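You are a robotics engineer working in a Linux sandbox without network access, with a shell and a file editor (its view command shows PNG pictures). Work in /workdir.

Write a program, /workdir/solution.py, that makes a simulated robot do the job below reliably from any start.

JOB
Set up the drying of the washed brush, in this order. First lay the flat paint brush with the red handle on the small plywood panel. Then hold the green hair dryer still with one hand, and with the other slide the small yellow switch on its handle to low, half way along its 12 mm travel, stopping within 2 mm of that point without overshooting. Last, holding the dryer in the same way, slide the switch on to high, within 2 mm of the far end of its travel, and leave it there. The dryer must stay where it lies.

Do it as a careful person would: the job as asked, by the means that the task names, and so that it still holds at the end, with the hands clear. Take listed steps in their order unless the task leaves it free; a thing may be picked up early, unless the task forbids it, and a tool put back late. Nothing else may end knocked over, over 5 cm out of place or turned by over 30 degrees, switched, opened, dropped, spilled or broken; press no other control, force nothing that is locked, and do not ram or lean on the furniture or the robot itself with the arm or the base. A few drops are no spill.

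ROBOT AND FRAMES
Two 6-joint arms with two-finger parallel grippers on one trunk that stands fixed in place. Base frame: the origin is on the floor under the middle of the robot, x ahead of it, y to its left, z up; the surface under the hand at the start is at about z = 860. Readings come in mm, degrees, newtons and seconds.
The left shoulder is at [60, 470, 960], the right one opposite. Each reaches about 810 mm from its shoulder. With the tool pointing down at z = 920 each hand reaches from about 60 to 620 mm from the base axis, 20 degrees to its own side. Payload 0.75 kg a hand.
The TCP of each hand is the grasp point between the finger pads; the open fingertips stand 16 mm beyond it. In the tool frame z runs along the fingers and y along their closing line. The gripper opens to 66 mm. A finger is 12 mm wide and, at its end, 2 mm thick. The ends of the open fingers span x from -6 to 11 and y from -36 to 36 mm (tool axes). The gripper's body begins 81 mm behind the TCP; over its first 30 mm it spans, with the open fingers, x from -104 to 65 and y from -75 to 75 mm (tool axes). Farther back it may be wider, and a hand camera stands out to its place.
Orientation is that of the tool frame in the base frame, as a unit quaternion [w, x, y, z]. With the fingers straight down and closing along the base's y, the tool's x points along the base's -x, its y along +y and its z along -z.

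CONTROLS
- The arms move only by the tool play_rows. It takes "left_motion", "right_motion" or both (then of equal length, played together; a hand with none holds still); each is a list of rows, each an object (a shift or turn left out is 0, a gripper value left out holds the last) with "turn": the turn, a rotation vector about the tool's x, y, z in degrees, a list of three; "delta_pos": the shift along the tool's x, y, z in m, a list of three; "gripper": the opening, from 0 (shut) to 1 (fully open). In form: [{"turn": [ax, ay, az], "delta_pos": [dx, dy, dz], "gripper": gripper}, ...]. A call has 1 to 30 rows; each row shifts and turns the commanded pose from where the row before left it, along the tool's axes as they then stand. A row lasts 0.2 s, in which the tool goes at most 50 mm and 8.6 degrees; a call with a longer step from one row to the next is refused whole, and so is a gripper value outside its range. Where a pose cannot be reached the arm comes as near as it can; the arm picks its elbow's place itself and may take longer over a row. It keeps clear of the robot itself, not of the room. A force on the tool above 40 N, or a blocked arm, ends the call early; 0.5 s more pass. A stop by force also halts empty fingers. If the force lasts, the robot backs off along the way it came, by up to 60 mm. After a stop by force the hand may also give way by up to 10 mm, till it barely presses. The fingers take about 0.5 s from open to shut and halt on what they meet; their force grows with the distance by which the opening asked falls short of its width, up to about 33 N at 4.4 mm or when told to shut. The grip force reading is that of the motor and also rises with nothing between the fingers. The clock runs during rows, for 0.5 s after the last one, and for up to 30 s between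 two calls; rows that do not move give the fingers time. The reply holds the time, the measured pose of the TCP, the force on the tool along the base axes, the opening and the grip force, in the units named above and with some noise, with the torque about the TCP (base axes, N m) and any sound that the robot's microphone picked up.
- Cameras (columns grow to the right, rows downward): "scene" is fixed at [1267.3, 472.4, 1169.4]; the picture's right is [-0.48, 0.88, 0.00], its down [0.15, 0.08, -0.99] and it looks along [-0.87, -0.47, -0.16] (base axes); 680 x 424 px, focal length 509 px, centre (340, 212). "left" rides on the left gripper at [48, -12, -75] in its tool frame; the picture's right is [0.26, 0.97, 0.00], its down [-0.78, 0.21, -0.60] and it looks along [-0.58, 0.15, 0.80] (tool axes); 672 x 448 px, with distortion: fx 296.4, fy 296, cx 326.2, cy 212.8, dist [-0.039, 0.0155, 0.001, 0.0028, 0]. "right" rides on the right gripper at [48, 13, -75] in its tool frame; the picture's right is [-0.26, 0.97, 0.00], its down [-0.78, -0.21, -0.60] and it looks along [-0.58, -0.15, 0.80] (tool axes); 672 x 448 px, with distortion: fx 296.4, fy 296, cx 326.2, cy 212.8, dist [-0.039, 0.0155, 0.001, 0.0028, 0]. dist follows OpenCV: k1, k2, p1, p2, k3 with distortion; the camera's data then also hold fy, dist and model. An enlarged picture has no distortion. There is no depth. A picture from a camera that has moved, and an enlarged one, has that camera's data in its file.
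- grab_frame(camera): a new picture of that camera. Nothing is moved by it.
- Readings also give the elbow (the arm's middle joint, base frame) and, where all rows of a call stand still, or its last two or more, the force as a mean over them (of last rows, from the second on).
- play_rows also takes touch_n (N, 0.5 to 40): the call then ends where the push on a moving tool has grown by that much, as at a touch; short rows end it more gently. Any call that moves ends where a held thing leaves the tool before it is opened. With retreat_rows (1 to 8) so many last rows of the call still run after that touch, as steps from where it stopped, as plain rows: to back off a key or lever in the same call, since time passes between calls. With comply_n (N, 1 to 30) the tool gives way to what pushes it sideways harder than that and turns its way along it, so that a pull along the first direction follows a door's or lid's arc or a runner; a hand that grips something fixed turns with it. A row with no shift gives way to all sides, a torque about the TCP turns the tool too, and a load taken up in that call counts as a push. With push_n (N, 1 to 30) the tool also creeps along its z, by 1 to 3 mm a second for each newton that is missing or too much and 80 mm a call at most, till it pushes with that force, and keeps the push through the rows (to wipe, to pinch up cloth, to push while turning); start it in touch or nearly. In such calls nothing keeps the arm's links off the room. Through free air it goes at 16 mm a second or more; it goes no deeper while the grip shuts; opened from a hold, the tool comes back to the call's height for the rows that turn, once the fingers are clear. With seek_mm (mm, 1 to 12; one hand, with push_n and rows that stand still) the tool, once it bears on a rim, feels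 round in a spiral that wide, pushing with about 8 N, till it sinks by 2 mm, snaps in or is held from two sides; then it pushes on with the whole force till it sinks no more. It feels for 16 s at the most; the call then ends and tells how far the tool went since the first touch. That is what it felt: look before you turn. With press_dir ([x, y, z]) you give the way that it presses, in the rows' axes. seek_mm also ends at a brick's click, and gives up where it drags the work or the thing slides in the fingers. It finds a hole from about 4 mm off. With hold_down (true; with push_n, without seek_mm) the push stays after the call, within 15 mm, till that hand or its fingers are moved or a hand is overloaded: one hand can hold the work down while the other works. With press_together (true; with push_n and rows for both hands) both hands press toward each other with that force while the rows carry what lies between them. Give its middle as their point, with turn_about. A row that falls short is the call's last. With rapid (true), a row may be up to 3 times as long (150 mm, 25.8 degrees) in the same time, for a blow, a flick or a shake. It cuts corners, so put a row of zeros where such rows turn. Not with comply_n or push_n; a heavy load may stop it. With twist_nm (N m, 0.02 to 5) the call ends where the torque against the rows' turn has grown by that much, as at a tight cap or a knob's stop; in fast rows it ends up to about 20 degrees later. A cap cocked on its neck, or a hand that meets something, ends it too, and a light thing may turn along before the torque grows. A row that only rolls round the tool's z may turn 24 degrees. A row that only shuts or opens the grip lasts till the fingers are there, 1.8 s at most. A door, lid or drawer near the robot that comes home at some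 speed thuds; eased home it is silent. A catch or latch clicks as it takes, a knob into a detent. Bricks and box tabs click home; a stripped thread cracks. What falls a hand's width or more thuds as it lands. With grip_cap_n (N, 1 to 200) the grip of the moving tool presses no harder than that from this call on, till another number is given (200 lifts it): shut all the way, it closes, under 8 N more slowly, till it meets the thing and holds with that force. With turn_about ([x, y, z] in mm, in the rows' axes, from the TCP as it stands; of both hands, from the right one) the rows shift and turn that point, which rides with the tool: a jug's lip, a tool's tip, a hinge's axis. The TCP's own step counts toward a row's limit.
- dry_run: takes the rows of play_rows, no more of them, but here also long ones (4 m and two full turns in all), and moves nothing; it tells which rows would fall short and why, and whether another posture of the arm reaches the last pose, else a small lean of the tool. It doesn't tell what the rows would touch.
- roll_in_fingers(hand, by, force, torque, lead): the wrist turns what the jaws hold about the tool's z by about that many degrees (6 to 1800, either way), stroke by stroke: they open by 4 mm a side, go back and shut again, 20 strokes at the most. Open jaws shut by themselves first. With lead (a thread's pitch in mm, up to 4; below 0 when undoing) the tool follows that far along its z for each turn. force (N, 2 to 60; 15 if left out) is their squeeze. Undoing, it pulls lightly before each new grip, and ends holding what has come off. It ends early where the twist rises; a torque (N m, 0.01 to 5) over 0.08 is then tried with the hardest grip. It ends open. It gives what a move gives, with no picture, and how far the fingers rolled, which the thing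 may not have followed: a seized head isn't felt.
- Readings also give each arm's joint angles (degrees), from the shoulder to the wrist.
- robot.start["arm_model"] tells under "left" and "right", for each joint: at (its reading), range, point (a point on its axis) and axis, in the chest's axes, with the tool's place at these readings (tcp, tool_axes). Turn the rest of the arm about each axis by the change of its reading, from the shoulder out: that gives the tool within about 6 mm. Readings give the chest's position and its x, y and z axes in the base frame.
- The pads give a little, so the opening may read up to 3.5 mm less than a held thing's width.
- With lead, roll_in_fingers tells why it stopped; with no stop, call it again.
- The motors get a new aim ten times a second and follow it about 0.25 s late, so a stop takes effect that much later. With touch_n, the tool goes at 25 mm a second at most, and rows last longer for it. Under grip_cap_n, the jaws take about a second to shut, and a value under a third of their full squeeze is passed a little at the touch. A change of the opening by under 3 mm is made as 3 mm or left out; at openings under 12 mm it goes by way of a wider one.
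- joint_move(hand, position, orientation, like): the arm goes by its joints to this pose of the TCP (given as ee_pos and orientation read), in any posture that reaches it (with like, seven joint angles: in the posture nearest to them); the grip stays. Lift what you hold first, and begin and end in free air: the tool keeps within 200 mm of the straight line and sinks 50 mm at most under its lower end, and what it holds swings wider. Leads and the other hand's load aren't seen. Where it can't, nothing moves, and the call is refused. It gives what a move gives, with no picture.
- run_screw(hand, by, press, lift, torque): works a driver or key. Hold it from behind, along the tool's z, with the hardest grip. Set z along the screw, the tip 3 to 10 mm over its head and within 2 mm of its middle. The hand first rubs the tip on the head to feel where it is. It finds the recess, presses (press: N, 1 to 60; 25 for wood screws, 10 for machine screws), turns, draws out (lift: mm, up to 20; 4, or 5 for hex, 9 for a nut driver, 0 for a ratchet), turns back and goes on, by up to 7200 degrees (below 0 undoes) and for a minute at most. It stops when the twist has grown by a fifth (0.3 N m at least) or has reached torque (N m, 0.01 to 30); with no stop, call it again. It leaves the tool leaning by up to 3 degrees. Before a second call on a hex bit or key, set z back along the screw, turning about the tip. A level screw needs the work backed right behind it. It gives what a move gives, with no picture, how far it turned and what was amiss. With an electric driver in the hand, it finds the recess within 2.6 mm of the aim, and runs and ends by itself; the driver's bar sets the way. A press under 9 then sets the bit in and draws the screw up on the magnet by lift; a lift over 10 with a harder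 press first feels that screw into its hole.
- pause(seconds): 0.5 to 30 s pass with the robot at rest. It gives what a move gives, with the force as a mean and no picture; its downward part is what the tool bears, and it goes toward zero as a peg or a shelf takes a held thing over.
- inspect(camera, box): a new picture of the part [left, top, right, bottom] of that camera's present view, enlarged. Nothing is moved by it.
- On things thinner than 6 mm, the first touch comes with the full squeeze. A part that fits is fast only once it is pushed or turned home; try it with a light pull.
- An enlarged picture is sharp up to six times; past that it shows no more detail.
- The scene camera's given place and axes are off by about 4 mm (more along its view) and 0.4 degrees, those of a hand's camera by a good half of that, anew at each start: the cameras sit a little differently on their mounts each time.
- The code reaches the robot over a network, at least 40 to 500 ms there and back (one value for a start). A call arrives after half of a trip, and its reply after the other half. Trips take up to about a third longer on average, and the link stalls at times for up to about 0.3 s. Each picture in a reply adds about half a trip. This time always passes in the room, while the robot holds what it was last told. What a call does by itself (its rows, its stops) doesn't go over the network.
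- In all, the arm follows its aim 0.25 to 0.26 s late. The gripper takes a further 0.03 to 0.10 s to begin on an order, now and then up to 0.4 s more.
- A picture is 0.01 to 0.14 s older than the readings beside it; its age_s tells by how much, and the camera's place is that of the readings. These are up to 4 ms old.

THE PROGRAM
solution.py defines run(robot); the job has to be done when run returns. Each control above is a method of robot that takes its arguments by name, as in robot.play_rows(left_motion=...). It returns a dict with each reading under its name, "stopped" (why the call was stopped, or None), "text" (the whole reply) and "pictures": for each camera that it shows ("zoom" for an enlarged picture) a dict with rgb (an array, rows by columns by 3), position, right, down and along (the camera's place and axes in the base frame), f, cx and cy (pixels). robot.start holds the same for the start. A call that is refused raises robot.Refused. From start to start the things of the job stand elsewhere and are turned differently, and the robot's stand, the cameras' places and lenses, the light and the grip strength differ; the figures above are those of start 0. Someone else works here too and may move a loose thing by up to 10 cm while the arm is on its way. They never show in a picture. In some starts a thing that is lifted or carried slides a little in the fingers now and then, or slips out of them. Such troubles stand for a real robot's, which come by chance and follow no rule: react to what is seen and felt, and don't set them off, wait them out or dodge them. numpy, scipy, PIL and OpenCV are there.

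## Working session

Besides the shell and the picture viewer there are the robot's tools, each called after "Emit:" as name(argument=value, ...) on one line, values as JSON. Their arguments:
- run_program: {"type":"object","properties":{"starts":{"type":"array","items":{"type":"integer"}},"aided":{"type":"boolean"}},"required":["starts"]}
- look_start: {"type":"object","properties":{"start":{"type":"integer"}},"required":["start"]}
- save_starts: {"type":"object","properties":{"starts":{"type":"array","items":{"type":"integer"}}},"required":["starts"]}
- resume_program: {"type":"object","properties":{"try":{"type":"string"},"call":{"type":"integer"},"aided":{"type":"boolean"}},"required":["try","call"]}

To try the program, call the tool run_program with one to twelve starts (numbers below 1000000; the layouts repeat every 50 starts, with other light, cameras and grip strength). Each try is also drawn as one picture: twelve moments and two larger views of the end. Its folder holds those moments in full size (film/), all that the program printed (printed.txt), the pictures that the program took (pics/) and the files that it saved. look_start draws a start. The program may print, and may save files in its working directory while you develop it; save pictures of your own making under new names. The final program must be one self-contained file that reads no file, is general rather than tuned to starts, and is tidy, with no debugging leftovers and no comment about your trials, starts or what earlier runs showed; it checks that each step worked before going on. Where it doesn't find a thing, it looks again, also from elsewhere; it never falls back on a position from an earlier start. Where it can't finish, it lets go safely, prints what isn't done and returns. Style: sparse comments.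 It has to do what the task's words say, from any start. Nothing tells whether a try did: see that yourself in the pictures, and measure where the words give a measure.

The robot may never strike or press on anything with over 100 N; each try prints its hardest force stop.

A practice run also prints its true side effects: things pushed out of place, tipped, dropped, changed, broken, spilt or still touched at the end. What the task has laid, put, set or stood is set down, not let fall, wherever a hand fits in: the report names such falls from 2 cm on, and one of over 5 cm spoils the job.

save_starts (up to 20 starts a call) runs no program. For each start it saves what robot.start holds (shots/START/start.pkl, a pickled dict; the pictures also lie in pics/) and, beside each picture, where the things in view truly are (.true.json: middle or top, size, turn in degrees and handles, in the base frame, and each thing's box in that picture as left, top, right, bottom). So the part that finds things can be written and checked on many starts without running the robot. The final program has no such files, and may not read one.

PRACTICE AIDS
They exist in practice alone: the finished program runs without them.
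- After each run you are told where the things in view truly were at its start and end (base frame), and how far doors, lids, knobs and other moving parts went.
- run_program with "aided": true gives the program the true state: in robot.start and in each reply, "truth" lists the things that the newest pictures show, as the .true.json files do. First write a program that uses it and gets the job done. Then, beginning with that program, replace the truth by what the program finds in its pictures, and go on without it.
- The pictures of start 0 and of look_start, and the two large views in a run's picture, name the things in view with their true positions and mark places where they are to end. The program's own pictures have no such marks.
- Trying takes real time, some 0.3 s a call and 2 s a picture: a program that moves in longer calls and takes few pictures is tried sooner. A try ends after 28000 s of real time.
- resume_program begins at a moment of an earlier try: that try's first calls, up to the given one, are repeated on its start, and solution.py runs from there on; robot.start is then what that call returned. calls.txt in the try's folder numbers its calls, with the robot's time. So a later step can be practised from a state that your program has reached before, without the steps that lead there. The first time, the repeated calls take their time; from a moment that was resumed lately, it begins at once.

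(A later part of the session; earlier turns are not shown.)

Emit:
run_program(starts=[401,451,501,551,404,409,459,455,425,412,423,413], aided=true)

```text
start 401: the program ran to its end; ended at 276 s after 179 calls; force stops 0; side effects: none; picture: runs/047_start401/film.png
truly, at the start (base frame, mm): paint brush middle [519.0, -402.0, 868.0], turned -50.0 degrees; plywood painting panel middle [455.0, 216.0, 869.0], turned -165.0 degrees; hair dryer middle [549.0, -189.0, 892.0], turned -90.0 degrees; hair dryer switch middle [534.0, -231.0, 911.0], slid to -0.0 (shut 0.0, open 12.0); hair dryer impeller middle [615.0, -245.0, 900.0], turned to -1.0 degrees (shut 0.0, open 360.0)
truly, at the end (base frame, mm): paint brush middle [454.0, 217.0, 886.0], turned 26.0 degrees; plywood painting panel middle [453.0, 218.0, 869.0], turned -165.0 degrees; hair dryer middle [550.0, -187.0, 891.0], turned -93.0 degrees; hair dryer switch middle [545.0, -229.0, 912.0], slid to 12.0 (shut 0.0, open 12.0); spray can cap middle [685.0, 450.0, 1034.0], turned -80.0 degrees; webbing spray can middle [647.0, 622.0, 929.0], turned -53.0 degrees; black spray can middle [685.0, 450.0, 943.0], turned -80.0 degrees; hair dryer impeller middle [613.0, -246.0, 900.0], turned to 342444.3 degrees (shut 0.0, open 360.0)
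truly, parts that move: hair dryer switch slides from 0 (shut) to 12 (open) mm: -0 at the start, -0 to 12 on the way, 12 at the end; hair dryer impeller turns from 0 (shut) to 360 (open) degrees: -1 at the start, -1.1 to 342444 on the way, 342444 at the end
x-76/50 | right handle | left ferrule | laid c81 | c91    [short stopped] 91 left  4 row 1 (the arm can't take that pose from this posture; short by 11.0 m | hold left 0/0 | (5.0) | s=5.2/5.2 | c156 The switch rests at 5.2 mm. | s=12.1/12.0 | c171 The switch rests at 12.0 mm. | c173    [short stopped] 173 right 5 row 3 (the arm is stretched; short by 12.0 mm and 0.0 degrees) | c177    [short stopped] 177 left  4 row 3 (the arm can't take that pose from this posture; short by 4.0 mm | c179 Done: the brush lies on the panel and the dryer runs on high.

start 451: the program ran to its end; ended at 243 s after 185 calls; force stops 0; side effects: none; picture: runs/047_start451/film.png
truly, at the start (base frame, mm): paint brush middle [519.0, -402.0, 868.0], turned -50.0 degrees; plywood painting panel middle [455.0, 216.0, 869.0], turned -165.0 degrees; hair dryer middle [549.0, -189.0, 892.0], turned -90.0 degrees; hair dryer switch middle [534.0, -231.0, 911.0], slid to -0.0 (shut 0.0, open 12.0); spray can cap middle [685.0, 450.0, 1034.0], turned -80.0 degrees; spray nozzle middle [647.0, 622.0, 1008.0], slid to -0.0 (shut 0.0, open 3.0); black spray can middle [685.0, 450.0, 943.0], turned -80.0 degrees; webbing spray can middle [647.0, 622.0, 929.0], turned -53.0 degrees; grey painted glass shard middle [471.0, 806.0, 865.0], turned -90.0 degrees; spray can cap middle [820.0, 415.0, 1034.0], turned -105.0 degrees; white painted glass shard middle [528.0, 805.0, 865.0], turned -90.0 degrees
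truly, at the end (base frame, mm): paint brush middle [450.0, 207.0, 886.0], turned -166.0 degrees; plywood painting panel middle [456.0, 214.0, 869.0], turned -165.0 degrees; hair dryer middle [551.0, -188.0, 891.0], turned -92.0 degrees; hair dryer switch middle [546.0, -230.0, 912.0], slid to 12.0 (shut 0.0, open 12.0); spray can cap middle [685.0, 450.0, 1034.0], turned -80.0 degrees; webbing spray can middle [647.0, 622.0, 929.0], turned -53.0 degrees; black spray can middle [685.0, 450.0, 943.0], turned -80.0 degrees; hair dryer impeller middle [615.0, -247.0, 900.0], turned to 312131.9 degrees (shut 0.0, open 360.0)
truly, parts that move: hair dryer switch slides from 0 (shut) to 12 (open) mm: -0 at the start, -0 to 12 on the way, 12 at the end; spray nozzle slides from 0 (shut) to 3 (open) mm: -0 at the start, -0 to -0 on the way, -0 at the end; hair dryer impeller turns from 0 (shut) to 360 (open) degrees: 312132 at the start, 312132 to 312132 on the way, 312132 at the end
x-76/50 | right handle | left ferrule | laid c81 | hold left 0/0 | (4.4) | (4.9) | s=4.9/5.0 | c159 The switch rests at 4.9 mm. | s=11.8/12.0 | c177 The switch rests at 11.9 mm. | c179    [short stopped] 179 right 5 row 3 (the arm is stretched; short by 14.0 mm and 0.0 degrees) | c183    [short stopped] 183 left  4 row 3 (the arm can't take that pose from this posture; short by 4.0 mm | c185 Done: the brush lies on the panel and the dryer runs on high.

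start 501: the program ran to its end; ended at 370 s after 240 calls; force stops 0; side effects: none; picture: runs/047_start501/film.png
truly, at the start (base frame, mm): paint brush middle [519.0, -402.0, 868.0], turned -50.0 degrees; plywood painting panel middle [455.0, 216.0, 869.0], turned -165.0 degrees; hair dryer middle [549.0, -189.0, 892.0], turned -90.0 degrees; hair dryer switch middle [534.0, -231.0, 911.0], slid to -0.0 (shut 0.0, open 12.0)
truly, at the end (base frame, mm): paint brush middle [443.0, 213.0, 886.0], turned -167.0 degrees; plywood painting panel middle [455.0, 217.0, 869.0], turned -165.0 degrees; hair dryer middle [551.0, -183.0, 891.0], turned -98.0 degrees; hair dryer switch middle [541.0, -224.0, 912.0], slid to 12.0 (shut 0.0, open 12.0); black spray can middle [685.0, 450.0, 943.0], turned -80.0 degrees; webbing spray can middle [647.0, 622.0, 929.0], turned -53.0 degrees; hair dryer impeller middle [608.0, -248.0, 900.0], turned to 734844.1 degrees (shut 0.0, open 360.0)
truly, parts that move: hair dryer switch slides from 0 (shut) to 12 (open) mm: -0 at the start, -0 to 12 on the way, 12 at the end; hair dryer impeller turns from 0 (shut) to 360 (open) degrees: 734844 at the start, 734844 to 734844 on the way, 734844 at the end
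x-76/50 | right handle | left ferrule | laid c85 | c95    [short stopped] 95 left  4 row 1 (the arm can't take that pose from this posture; short by 13.0 m | c96    [short stopped] 96 left  4 row 1 (the arm can't take that pose from this posture; short by 7.0 mm | c131    [short stopped] 131 left  1 row 1 (joint 2 at its end ; short by 3.0 mm and 0.0 degrees) | hold left 0/0 | (4.7) | (6.2) | s=6.3/6.0 | c175 The switch rests at 6.3 mm. | s=6.6/6.5 | s=6.5/6.5 | s=11.9/12.0 | c232 The switch rests at 12.0 mm. | c234    [short stopped] 234 right 5 row 2 (the arm is stretched; short by 10.0 mm and 0.0 degrees) | c240 Done: the brush lies on the panel and the dryer runs on high.

start 551: the program ran to its end; ended at 295 s after 178 calls; force stops 0; side effects: none; picture: runs/047_start551/film.png
truly, at the start (base frame, mm): paint brush middle [519.0, -402.0, 868.0], turned -50.0 degrees; plywood painting panel middle [455.0, 216.0, 869.0], turned -165.0 degrees; hair dryer middle [549.0, -189.0, 892.0], turned -90.0 degrees; spray can cap middle [685.0, 450.0, 1034.0], turned -80.0 degrees; spray nozzle middle [647.0, 622.0, 1008.0], slid to -0.0 (shut 0.0, open 3.0); black spray can middle [685.0, 450.0, 943.0], turned -80.0 degrees; webbing spray can middle [647.0, 622.0, 929.0], turned -53.0 degrees; grey painted glass shard middle [471.0, 806.0, 865.0], turned -90.0 degrees; white painted glass shard middle [528.0, 805.0, 865.0], turned -90.0 degrees; spray can cap middle [820.0, 415.0, 1034.0], turned -105.0 degrees
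truly, at the end (base frame, mm): paint brush middle [455.0, 214.0, 886.0], turned 27.0 degrees; plywood painting panel middle [455.0, 216.0, 869.0], turned -165.0 degrees; hair dryer middle [552.0, -189.0, 891.0], turned -92.0 degrees; hair dryer switch middle [547.0, -231.0, 912.0], slid to 12.0 (shut 0.0, open 12.0); spray nozzle middle [647.0, 622.0, 1008.0], slid to -0.0 (shut 0.0, open 3.0); spray can cap middle [685.0, 450.0, 1034.0], turned -80.0 degrees; webbing spray can middle [647.0, 622.0, 929.0], turned -53.0 degrees; black spray can middle [685.0, 450.0, 943.0], turned -80.0 degrees; hair dryer impeller middle [616.0, -247.0, 900.0], turned to 346475.8 degrees (shut 0.0, open 360.0)
truly, parts that move: spray nozzle slides from 0 (shut) to 3 (open) mm: -0 at the start, -0 to -0 on the way, -0 at the end; hair dryer switch slides from 0 (shut) to 12 (open) mm: -0 at the start, -0 to 12 on the way, 12 at the end; hair dryer impeller turns from 0 (shut) to 360 (open) degrees: 346476 at the start, 346476 to 346476 on the way, 346476 at the end
x-76/50 | right handle | left ferrule | laid c77 | hold left 0/0 | (3.9) | (5.0) | s=5.0/5.0 | c156 The switch rests at 5.0 mm. | s=12.0/12.0 | c170 The switch rests at 12.0 mm. | c172    [short stopped] 172 right 5 row 3 (the arm is stretched; short by 7.0 mm and 0.0 degrees) | c176    [short stopped] 176 left  4 row 3 (the arm can't take that pose from this posture; short by 10.0 m | c178 Done: the brush lies on the panel and the dryer runs on high.

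start 404: the program ran to its end; ended at 262 s after 200 calls; force stops 0; side effects: none; picture: runs/047_start404/film.png
truly, at the start (base frame, mm): paint brush middle [561.0, -303.0, 868.0], turned -126.0 degrees; plywood painting panel middle [435.0, 290.0, 869.0], turned 161.0 degrees; hair dryer middle [441.0, -46.0, 888.0], turned -118.0 degrees; hair dryer switch middle [409.0, -72.0, 913.0], slid to -0.0 (shut 0.0, open 12.0)
truly, at the end (base frame, mm): paint brush middle [438.0, 301.0, 886.0], turned -40.0 degrees; plywood painting panel middle [439.0, 295.0, 869.0], turned 160.0 degrees; hair dryer middle [441.0, -47.0, 888.0], turned -118.0 degrees; hair dryer switch middle [419.0, -79.0, 915.0], slid to 12.0 (shut 0.0, open 12.0); spray can cap middle [770.0, 515.0, 1034.0], turned -105.0 degrees
truly, parts that move: hair dryer switch slides from 0 (shut) to 12 (open) mm: -0 at the start, -0 to 12 on the way, 12 at the end; hair dryer impeller turns from 0 (shut) to 360 (open) degrees: -1.7 at the start, -1.7 to -1.7 on the way, -1.7 at the end
g-11 | g-11 | x26/66 | slid | g15 | x36/64 | right ferrule | left handle | laid c115 | hold left 38/40 | (4.5) | (5.7) | s=5.7/5.9 | c169 The switch rests at 5.7 mm. | s=11.9/12.0 | c189 The switch rests at 11.9 mm. | c200 Done: the brush lies on the panel and the dryer runs on high.

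start 409: the program ran to its end; ended at 297 s after 228 calls; force stops 0; side effects: none; picture: runs/047_start409/film.png
truly, at the start (base frame, mm): paint brush middle [482.0, -402.0, 868.0], turned 95.0 degrees; plywood painting panel middle [478.0, 160.0, 869.0], turned -30.0 degrees; hair dryer middle [517.0, -128.0, 888.0], turned -109.0 degrees; hair dryer switch middle [490.0, -159.0, 913.0], slid to -0.0 (shut 0.0, open 12.0)
truly, at the end (base frame, mm): paint brush middle [483.0, 156.0, 886.0], turned 125.0 degrees; plywood painting panel middle [478.0, 160.0, 869.0], turned -30.0 degrees; hair dryer middle [518.0, -130.0, 888.0], turned -109.0 degrees; hair dryer switch middle [502.0, -165.0, 915.0], slid to 12.0 (shut 0.0, open 12.0)
truly, parts that move: hair dryer switch slides from 0 (shut) to 12 (open) mm: -0 at the start, -0 to 12 on the way, 12 at the end; hair dryer impeller turns from 0 (shut) to 360 (open) degrees: -0.8 at the start, -0.8 to -0.8 on the way, -0.8 at the end
g-25 | x-76/49 | slid | g38 | x-76/50 | right handle | left ferrule | laid c117 | hold left 38/40 | (3.4) | s=0.0/0.0 | (3.9) | (5.9) | s=6.0/6.0 | c197 The switch rests at 6.0 mm. | s=11.9/12.0 | c218 The switch rests at 11.9 mm. | c228 Done: the brush lies on the panel and the dryer runs on high.

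start 459: the program ran to its end; ended at 300 s after 220 calls; force stops 0; side effects: none; picture: runs/047_start459/film.png
truly, at the start (base frame, mm): paint brush middle [482.0, -402.0, 868.0], turned 95.0 degrees; plywood painting panel middle [478.0, 160.0, 869.0], turned -30.0 degrees; hair dryer middle [517.0, -128.0, 888.0], turned -109.0 degrees; hair dryer switch middle [490.0, -159.0, 913.0], slid to -0.0 (shut 0.0, open 12.0); spray can cap middle [685.0, 450.0, 1034.0], turned -80.0 degrees; spray nozzle middle [647.0, 622.0, 1008.0], slid to -0.0 (shut 0.0, open 3.0); black spray can middle [685.0, 450.0, 943.0], turned -80.0 degrees; webbing spray can middle [647.0, 622.0, 929.0], turned -53.0 degrees; grey painted glass shard middle [471.0, 806.0, 865.0], turned -90.0 degrees; spray can cap middle [820.0, 415.0, 1034.0], turned -105.0 degrees
truly, at the end (base frame, mm): paint brush middle [477.0, 159.0, 886.0], turned 126.0 degrees; plywood painting panel middle [476.0, 158.0, 869.0], turned -30.0 degrees; hair dryer middle [518.0, -129.0, 888.0], turned -109.0 degrees; hair dryer switch middle [502.0, -164.0, 915.0], slid to 12.0 (shut 0.0, open 12.0); spray can cap middle [685.0, 450.0, 1034.0], turned -80.0 degrees; spray nozzle middle [647.0, 622.0, 1008.0], slid to -0.0 (shut 0.0, open 3.0); black spray can middle [685.0, 450.0, 943.0], turned -80.0 degrees; webbing spray can middle [647.0, 622.0, 929.0], turned -53.0 degrees
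truly, parts that move: hair dryer switch slides from 0 (shut) to 12 (open) mm: -0 at the start, -0 to 12 on the way, 12 at the end; spray nozzle slides from 0 (shut) to 3 (open) mm: -0 at the start, -0 to -0 on the way, -0 at the end; hair dryer impeller turns from 0 (shut) to 360 (open) degrees: -0.8 at the start, -0.8 to -0.8 on the way, -0.8 at the end
g-24 | x-76/50 | slid | g36 | x-76/50 | right handle | left ferrule | laid c111 | hold left 38/40 | (3.6) | (4.3) | (4.9) | s=4.4/4.5 | (5.8) | s=5.8/5.9 | c192 The switch rests at 5.8 mm. | s=11.9/12.0 | c210 The switch rests at 11.9 mm. | c220 Done: the brush lies on the panel and the dryer runs on high.

start 455: the program ran to its end; ended at 243 s after 175 calls; force stops 0; side effects: none; picture: runs/047_start455/film.png
truly, at the start (base frame, mm): paint brush middle [483.0, -467.0, 868.0], turned 138.0 degrees; plywood painting panel middle [464.0, 196.0, 869.0], turned -80.0 degrees; hair dryer middle [564.0, -240.0, 891.0], turned 91.0 degrees; hair dryer switch middle [578.0, -198.0, 911.0], slid to -0.0 (shut 0.0, open 12.0); spray can cap middle [635.0, 450.0, 1034.0], turned -80.0 degrees; spray nozzle middle [597.0, 622.0, 1008.0], slid to -0.0 (shut 0.0, open 3.0); black spray can middle [635.0, 450.0, 943.0], turned -80.0 degrees; webbing spray can middle [597.0, 622.0, 929.0], turned -53.0 degrees; spray can cap middle [770.0, 415.0, 1034.0], turned -105.0 degrees; grey painted glass shard middle [421.0, 806.0, 865.0], turned -90.0 degrees; white spray can middle [770.0, 415.0, 943.0], turned -105.0 degrees; white painted glass shard middle [478.0, 805.0, 865.0], turned -90.0 degrees; shard tray middle [450.0, 850.0, 877.0], turned -90.0 degrees
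truly, at the end (base frame, mm): paint brush middle [466.0, 205.0, 886.0], turned 104.0 degrees; plywood painting panel middle [464.0, 196.0, 869.0], turned -80.0 degrees; hair dryer middle [563.0, -243.0, 891.0], turned 90.0 degrees; hair dryer switch middle [566.0, -201.0, 912.0], slid to 12.0 (shut 0.0, open 12.0); spray can cap middle [635.0, 450.0, 1034.0], turned -80.0 degrees; black spray can middle [635.0, 450.0, 943.0], turned -80.0 degrees; webbing spray can middle [597.0, 622.0, 929.0], turned -53.0 degrees; hair dryer impeller middle [497.0, -187.0, 900.0], turned to 310836.0 degrees (shut 0.0, open 360.0)
truly, parts that move: hair dryer switch slides from 0 (shut) to 12 (open) mm: -0 at the start, -0 to 12 on the way, 12 at the end; spray nozzle slides from 0 (shut) to 3 (open) mm: -0 at the start, -0 to -0 on the way, -0 at the end; hair dryer impeller turns from 0 (shut) to 360 (open) degrees: -1.5 at the start, -1.5 to 310836 on the way, 310836 at the end
x-76/50 | right handle | left ferrule | laid c78 | hold left 0/0 | (4.7) | (6.8) | s=6.8/6.7 | c152 The switch rests at 6.8 mm. | s=12.1/12.0 | c167 The switch rests at 12.1 mm. | c175 Done: the brush lies on the panel and the dryer runs on high.

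start 425: the program ran to its end; ended at 257 s after 172 calls; force stops 0; side effects: none; picture: runs/047_start425/film.png
truly, at the start (base frame, mm): paint brush middle [554.0, -420.0, 868.0], turned 145.0 degrees; plywood painting panel middle [521.0, 125.0, 869.0], turned -83.0 degrees; hair dryer middle [532.0, -169.0, 891.0], turned 104.0 degrees; hair dryer switch middle [537.0, -125.0, 910.0], slid to -0.0 (shut 0.0, open 12.0)
truly, at the end (base frame, mm): paint brush middle [513.0, 122.0, 886.0], turned -82.0 degrees; plywood painting panel middle [513.0, 124.0, 869.0], turned -82.0 degrees; hair dryer middle [531.0, -170.0, 891.0], turned 103.0 degrees; hair dryer switch middle [525.0, -129.0, 912.0], slid to 12.0 (shut 0.0, open 12.0)
truly, parts that move: hair dryer switch slides from 0 (shut) to 12 (open) mm: -0 at the start, -0 to 12 on the way, 12 at the end
x36/66 | right ferrule | left handle | laid c78 | hold left 0/0 | (4.6) | (5.9) | s=6.0/6.1 | c153 The switch rests at 6.0 mm. | s=12.0/12.0 | c164 The switch rests at 12.0 mm. | c172 Done: the brush lies on the panel and the dryer runs on high.

start 412: the program ran to its end; ended at 223 s after 170 calls; force stops 0; side effects: none; picture: runs/047_start412/film.png
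truly, at the start (base frame, mm): paint brush middle [538.0, -350.0, 868.0], turned 24.0 degrees; plywood painting panel middle [404.0, 219.0, 869.0], turned -12.0 degrees; hair dryer middle [508.0, -135.0, 891.0], turned 170.0 degrees; hair dryer switch middle [470.0, -112.0, 910.0], slid to -0.0 (shut 0.0, open 12.0); hair dryer impeller middle [441.0, -189.0, 900.0], turned to -1.8 degrees (shut 0.0, open 360.0)
truly, at the end (base frame, mm): paint brush middle [412.0, 236.0, 886.0], turned -7.0 degrees; plywood painting panel middle [404.0, 219.0, 869.0], turned -12.0 degrees; hair dryer middle [506.0, -135.0, 891.0], turned 170.0 degrees; hair dryer switch middle [465.0, -124.0, 912.0], slid to 12.0 (shut 0.0, open 12.0)
truly, parts that move: hair dryer switch slides from 0 (shut) to 12 (open) mm: -0 at the start, -0 to 12 on the way, 12 at the end; hair dryer impeller turns from 0 (shut) to 360 (open) degrees: -1.8 at the start, -1.8 to -1.8 on the way, -1.8 at the end
x-76/50 | right handle | left ferrule | laid c81 | hold right 54/56 | (3.8) | (6.2) | s=6.7/6.7 | c143 The switch rests at 6.7 mm. | s=12.1/12.0 | c160 The switch rests at 12.1 mm. | c170 Done: the brush lies on the panel and the dryer runs on high.

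start 423: the program ran to its end; ended at 264 s after 188 calls; force stops 0; side effects: none; picture: runs/047_start423/film.png
truly, at the start (base frame, mm): paint brush middle [537.0, -322.0, 868.0], turned 18.0 degrees; plywood painting panel middle [448.0, 279.0, 869.0], turned -20.0 degrees; hair dryer middle [448.0, -60.0, 891.0], turned 114.0 degrees; hair dryer switch middle [445.0, -15.0, 910.0], slid to -0.0 (shut 0.0, open 12.0)
truly, at the end (base frame, mm): paint brush middle [446.0, 283.0, 886.0], turned 138.0 degrees; plywood painting panel middle [448.0, 279.0, 869.0], turned -20.0 degrees; hair dryer middle [446.0, -59.0, 891.0], turned 113.0 degrees; hair dryer switch middle [432.0, -19.0, 912.0], slid to 12.0 (shut 0.0, open 12.0)
truly, parts that move: hair dryer switch slides from 0 (shut) to 12 (open) mm: -0 at the start, -0 to 12 on the way, 12 at the end; hair dryer impeller turns from 0 (shut) to 360 (open) degrees: -1.6 at the start, -1.6 to -1.6 on the way, -1.6 at the end
x-76/50 | right handle | c43    [stopped] 43 stopped in row 5 (right hand): the held thing left the tool; the commanded pose is now the | c43 Brush: the right arm was stopped: stopped in row 5 (right hand): the held thing left the tool; the commanded pose is now the measured one. | x-76/50 | right handle | left ferrule | laid c115 | hold right 54/56 | (5.6) | s=5.6/5.7 | c162 The switch rests at 5.6 mm. | s=12.0/12.0 | c179 The switch rests at 11.9 mm. | c188 Done: the brush lies on the panel and the dryer runs on high.

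start 413: the program ran to its end; ended at 242 s after 154 calls; force stops 0; side effects: none; picture: runs/047_start413/film.png
truly, at the start (base frame, mm): paint brush middle [465.0, -385.0, 868.0], turned -102.0 degrees; plywood painting panel middle [404.0, 270.0, 869.0], turned -60.0 degrees; hair dryer middle [448.0, -93.0, 891.0], turned -141.0 degrees; hair dryer switch middle [406.0, -108.0, 910.0], slid to -0.0 (shut 0.0, open 12.0)
truly, at the end (base frame, mm): paint brush middle [448.0, 233.0, 886.0], turned -61.0 degrees; plywood painting panel middle [448.0, 226.0, 869.0], turned -61.0 degrees; hair dryer middle [449.0, -93.0, 891.0], turned -142.0 degrees; hair dryer switch middle [414.0, -115.0, 912.0], slid to 12.0 (shut 0.0, open 12.0); black spray can middle [635.0, 450.0, 943.0], turned -80.0 degrees
truly, parts that move: hair dryer switch slides from 0 (shut) to 12 (open) mm: -0 at the start, -0 to 12 on the way, 12 at the end
x36/66 | right ferrule | left handle | laid c81 | hold left 38/40 | (5.0) | s=5.1/5.1 | c130 The switch rests at 5.1 mm. | s=11.9/12.0 | c145 The switch rests at 11.9 mm. | c154 Done: the brush lies on the panel and the dryer runs on high.
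```

```bash
cd /workdir; cp -r src src_v10; sed -n '/ plan /,$p' runs/047_start501/dbg.txt | grep -v -E "jaws|sound|  f0" | cut -c1-190
```

```text
 plan c85-92 1.5s holder left w 0 cost 15.5 at [-131.2   75.3   15.6] z [ 0.7  0.6 -0.4] push 0.0 x [1. 0. 0.] z [ 0. -0. -1.]
 go c92-93 0.0s left [ -46.    44.4   61.9   45.    -0.5 -134.9] miss [ 0.5 -0.  -9.7] w 65.9
   [short stopped] 95 left  4 row 1 (the arm can't take that pose from this posture; short by 13.0 m
   [short stopped] 96 left  4 row 1 (the arm can't take that pose from this posture; short by 7.0 mm
 settle c94-99 0.0s left miss [ 0.7 -0.7 -1.2  0.8  0.5  0.3] lag [-2.1 -3.9 -0.3]
 settle c101-101 0.0s left miss [-0.4 -1.1 -0.1  0.5  0.3  0.6] lag [-1.7 -4.  -0.8]
   [short stopped] 131 left  1 row 1 (joint 2 at its end ; short by 3.0 mm and 0.0 degrees)
 lower c101-137 0.1s left True tip [ 609.  -121.7  917.1] F [10.7, -13.7, 12.9]
 take_hold c92-137 0.5s None
 go c138-140 0.0s right [ 29.2  31.8  51.2  -4.6  90.5 -61. ] miss [-0.1  2.4 -1.1] w 44.0
 watch c141-142 0.2s w 44.0/44.0 tip [37.6 -8.9 81.9] s -0.02 true -0.0 off -8.9 dryer [550.0, -178.0, 893.0] -95.0 14
 settle c142-144 0.0s right miss [ 0.3  0.7 -1.9 -0.5  0.1 -0.5] lag [ 1.2 -0.9  1.4]
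 watch c144-145 0.2s w 44.0/44.0 tip [  2.4 -10.1  43.4] s 0.01 true -0.0 off -10.1 dryer [550.0, -178.0, 893.0] -95.0 14
 settle c145-150 0.0s right miss [ 0.5  0.8  1.6  0.2 -0.3  0.2] lag [  1.8   1.4 -20.3]
 watch c150-151 0.2s w 44.0/44.0 tip [  1.7 -10.4  17.5] s 0.17 true -0.0 off -10.6 dryer [550.0, -178.0, 893.0] -95.0 14
 settle c151-153 0.0s right miss [ 1.  -0.5 -0.4  0.1 -0.3 -0. ] lag [  0.3   2.9 -15.6]
 watch c153-154 0.2s w 44.0/44.0 tip [ -0.5 -11.8   2. ] s 0.02 true -0.0 off -11.8 dryer [550.0, -178.0, 893.0] -95.0 14
 watch c155-156 0.2s w 35.6/35.9 tip [-0.  -6.7  1.1] s -0.05 true -0.0 off -6.6 dryer [550.0, -178.0, 892.0] -95.0 15
 watch c157-158 0.2s w 32.5/32.9 tip [ 1.2 -6.   3. ] s 0.13 true 0.1 off -6.1 dryer [550.0, -178.0, 893.0] -95.0 14
 watch c159-160 0.2s w 29.4/29.2 tip [ 0.9 -5.4  1.5] s 0.72 true 0.6 off -6.1 dryer [551.0, -178.0, 893.0] -95.0 14
 watch c161-162 0.2s w 26.3/26.6 tip [ 0.8 -4.2  1.6] s 1.77 true 1.6 off -6.0 dryer [551.0, -178.0, 894.0] -95.0 14
 watch c163-164 0.2s w 23.2/23.7 tip [ 1.2 -3.5  2. ] s 2.64 true 2.3 off -6.1 dryer [551.0, -178.0, 895.0] -95.0 13
 watch c165-166 0.2s w 20.1/20.0 tip [ 1.5 -1.7  2.1] s 4.72 true 4.4 off -6.4 dryer [551.0, -178.0, 895.0] -95.0 13
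 push_to c154-166 1.0s None
 watch c167-168 0.2s w 27.1/27.0 tip [ 2.8 -3.4  3. ] s 4.60 true 4.4 off -8.0 dryer [551.0, -177.0, 894.0] -96.0 14
 watch c169-170 0.2s w 24.0/24.1 tip [ 3.1 -1.7  3.4] s 4.63 true 4.4 off -6.3 dryer [551.0, -177.0, 894.0] -96.0 14
 watch c171-172 0.2s w 20.9/21.1 tip [3.2 0.  3.6] s 6.21 true 6.0 off -6.2 dryer [551.0, -177.0, 894.0] -96.0 14
 push_to c168-172 0.3s None
 watch c174-175 0.2s w 44.0/44.0 tip [  3.8 -10.8   3.5] s 6.30 true 6.0 off -17.1 dryer [551.0, -177.0, 894.0] -96.0 14
 let_rest c172-175 0.2s None
The switch rests at 6.3 mm.
 watch c177-178 0.2s w 30.3/30.0 tip [ 4.3 -3.   4.3] s 6.25 true 6.0 off -9.3 dryer [551.0, -177.0, 894.0] -96.0 14
 watch c180-181 0.2s w 27.2/27.0 tip [ 4.8  1.2 11.1] s 6.71 true 6.5 off -5.5 dryer [551.0, -176.0, 894.0] -96.0 14
 watch c183-184 0.2s w 24.1/24.1 tip [ 5.4  5.2 14. ] s 6.67 true 6.5 off -1.5 dryer [551.0, -176.0, 894.0] -97.0 14
 push_to c175-184 0.5s False
 watch c186-187 0.2s w 32.5/32.2 tip [ 5.7  1.5 14. ] s 6.62 true 6.5 off -5.1 dryer [551.0, -176.0, 894.0] -97.0 14
 let_rest c184-187 0.2s None
 settle c188-190 0.0s right miss [-0.1  1.2 -0.5  0.1 -0.3 -0. ] lag [ 1.6 -1.5  1.1]
 watch c190-191 0.2s w 37.4/37.0 tip [ 0.7 -3.1 17.3] s 6.57 true 6.5 off -9.7 dryer [551.0, -176.0, 893.0] -97.0 14
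 settle c191-200 0.0s right miss [ 0.8 -0.3  1.   0.2 -0.2  0.1] lag [  1.7  -0.8 -18.5]
 watch c200-201 0.2s w 37.4/37.0 tip [ 0.4 -4.4  3.2] s 6.48 true 6.5 off -10.9 dryer [551.0, -177.0, 892.0] -97.0 15
 watch c203-204 0.2s w 29.9/30.0 tip [1.4 0.4 9.1] s 6.51 true 6.5 off -6.1 dryer [551.0, -176.0, 893.0] -97.0 15
 watch c206-207 0.2s w 26.8/27.0 tip [ 1.5  4.  13.7] s 6.48 true 6.5 off -2.5 dryer [551.0, -176.0, 893.0] -97.0 15
 watch c209-210 0.2s w 23.7/24.1 tip [ 1.2  7.8 17.1] s 6.47 true 6.5 off 1.3 dryer [551.0, -176.0, 893.0] -97.0 15
 push_to c201-210 0.6s False
 watch c212-213 0.2s w 30.7/31.1 tip [ 1.3  3.9 14.1] s 6.46 true 6.5 off -2.5 dryer [551.0, -176.0, 892.0] -97.0 15
 let_rest c210-213 0.2s None
 settle c214-216 0.0s right miss [-0.6 -0.1 -1.8 -0.2  0.4  0. ] lag [ 2.2 -1.5 -3.1]
 watch c216-217 0.2s w 37.5/37.0 tip [ 0.1 -3.2 18.6] s 6.45 true 6.5 off -9.7 dryer [551.0, -176.0, 892.0] -97.0 15
 settle c217-219 0.0s right miss [ 0.3 -0.2  0.2 -0.2 -0.1 -0.2] lag [ 1.2  1.5 -0.6]
 watch c219-220 0.2s w 37.5/37.0 tip [ 0.5 -4.7  1.4] s 6.43 true 6.5 off -11.1 dryer [551.0, -176.0, 892.0] -97.0 15
 watch c222-223 0.2s w 29.8/30.0 tip [ 1.3 -0.8  1.7] s 6.47 true 6.5 off -7.3 dryer [551.0, -176.0, 892.0] -97.0 15
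 watch c225-226 0.2s w 26.7/27.0 tip [1.4 2.9 4.7] s 11.91 true 12.0 off -9.0 dryer [551.0, -176.0, 892.0] -97.0 15
 push_to c220-226 0.4s False
 watch c228-229 0.2s w 34.5/34.0 tip [ 1.4 -0.3  4.6] s 11.93 true 12.0 off -12.3 dryer [551.0, -176.0, 892.0] -97.0 15
 let_rest c226-229 0.2s None
 watch c231-232 0.2s w 40.0/40.0 tip [ 3.1 -3.  34.4] s 11.98 true 12.0 off -15.0 dryer [551.0, -176.0, 892.0] -98.0 15
The switch rests at 12.0 mm.
   [short stopped] 234 right 5 row 2 (the arm is stretched; short by 10.0 mm and 0.0 degrees)
 go c234-235 0.0s right [  0.1 -16.5  99.8  -0.   96.8 -55. ] miss [-0.6  1.1  5. ] w 40.0
 go c238-239 0.0s left [  0.1 -16.5  99.8  -0.   96.8 -85.7] miss [-6.5  4.5  4. ] w 0.0
Done: the brush lies on the panel and the dryer runs on high.
```

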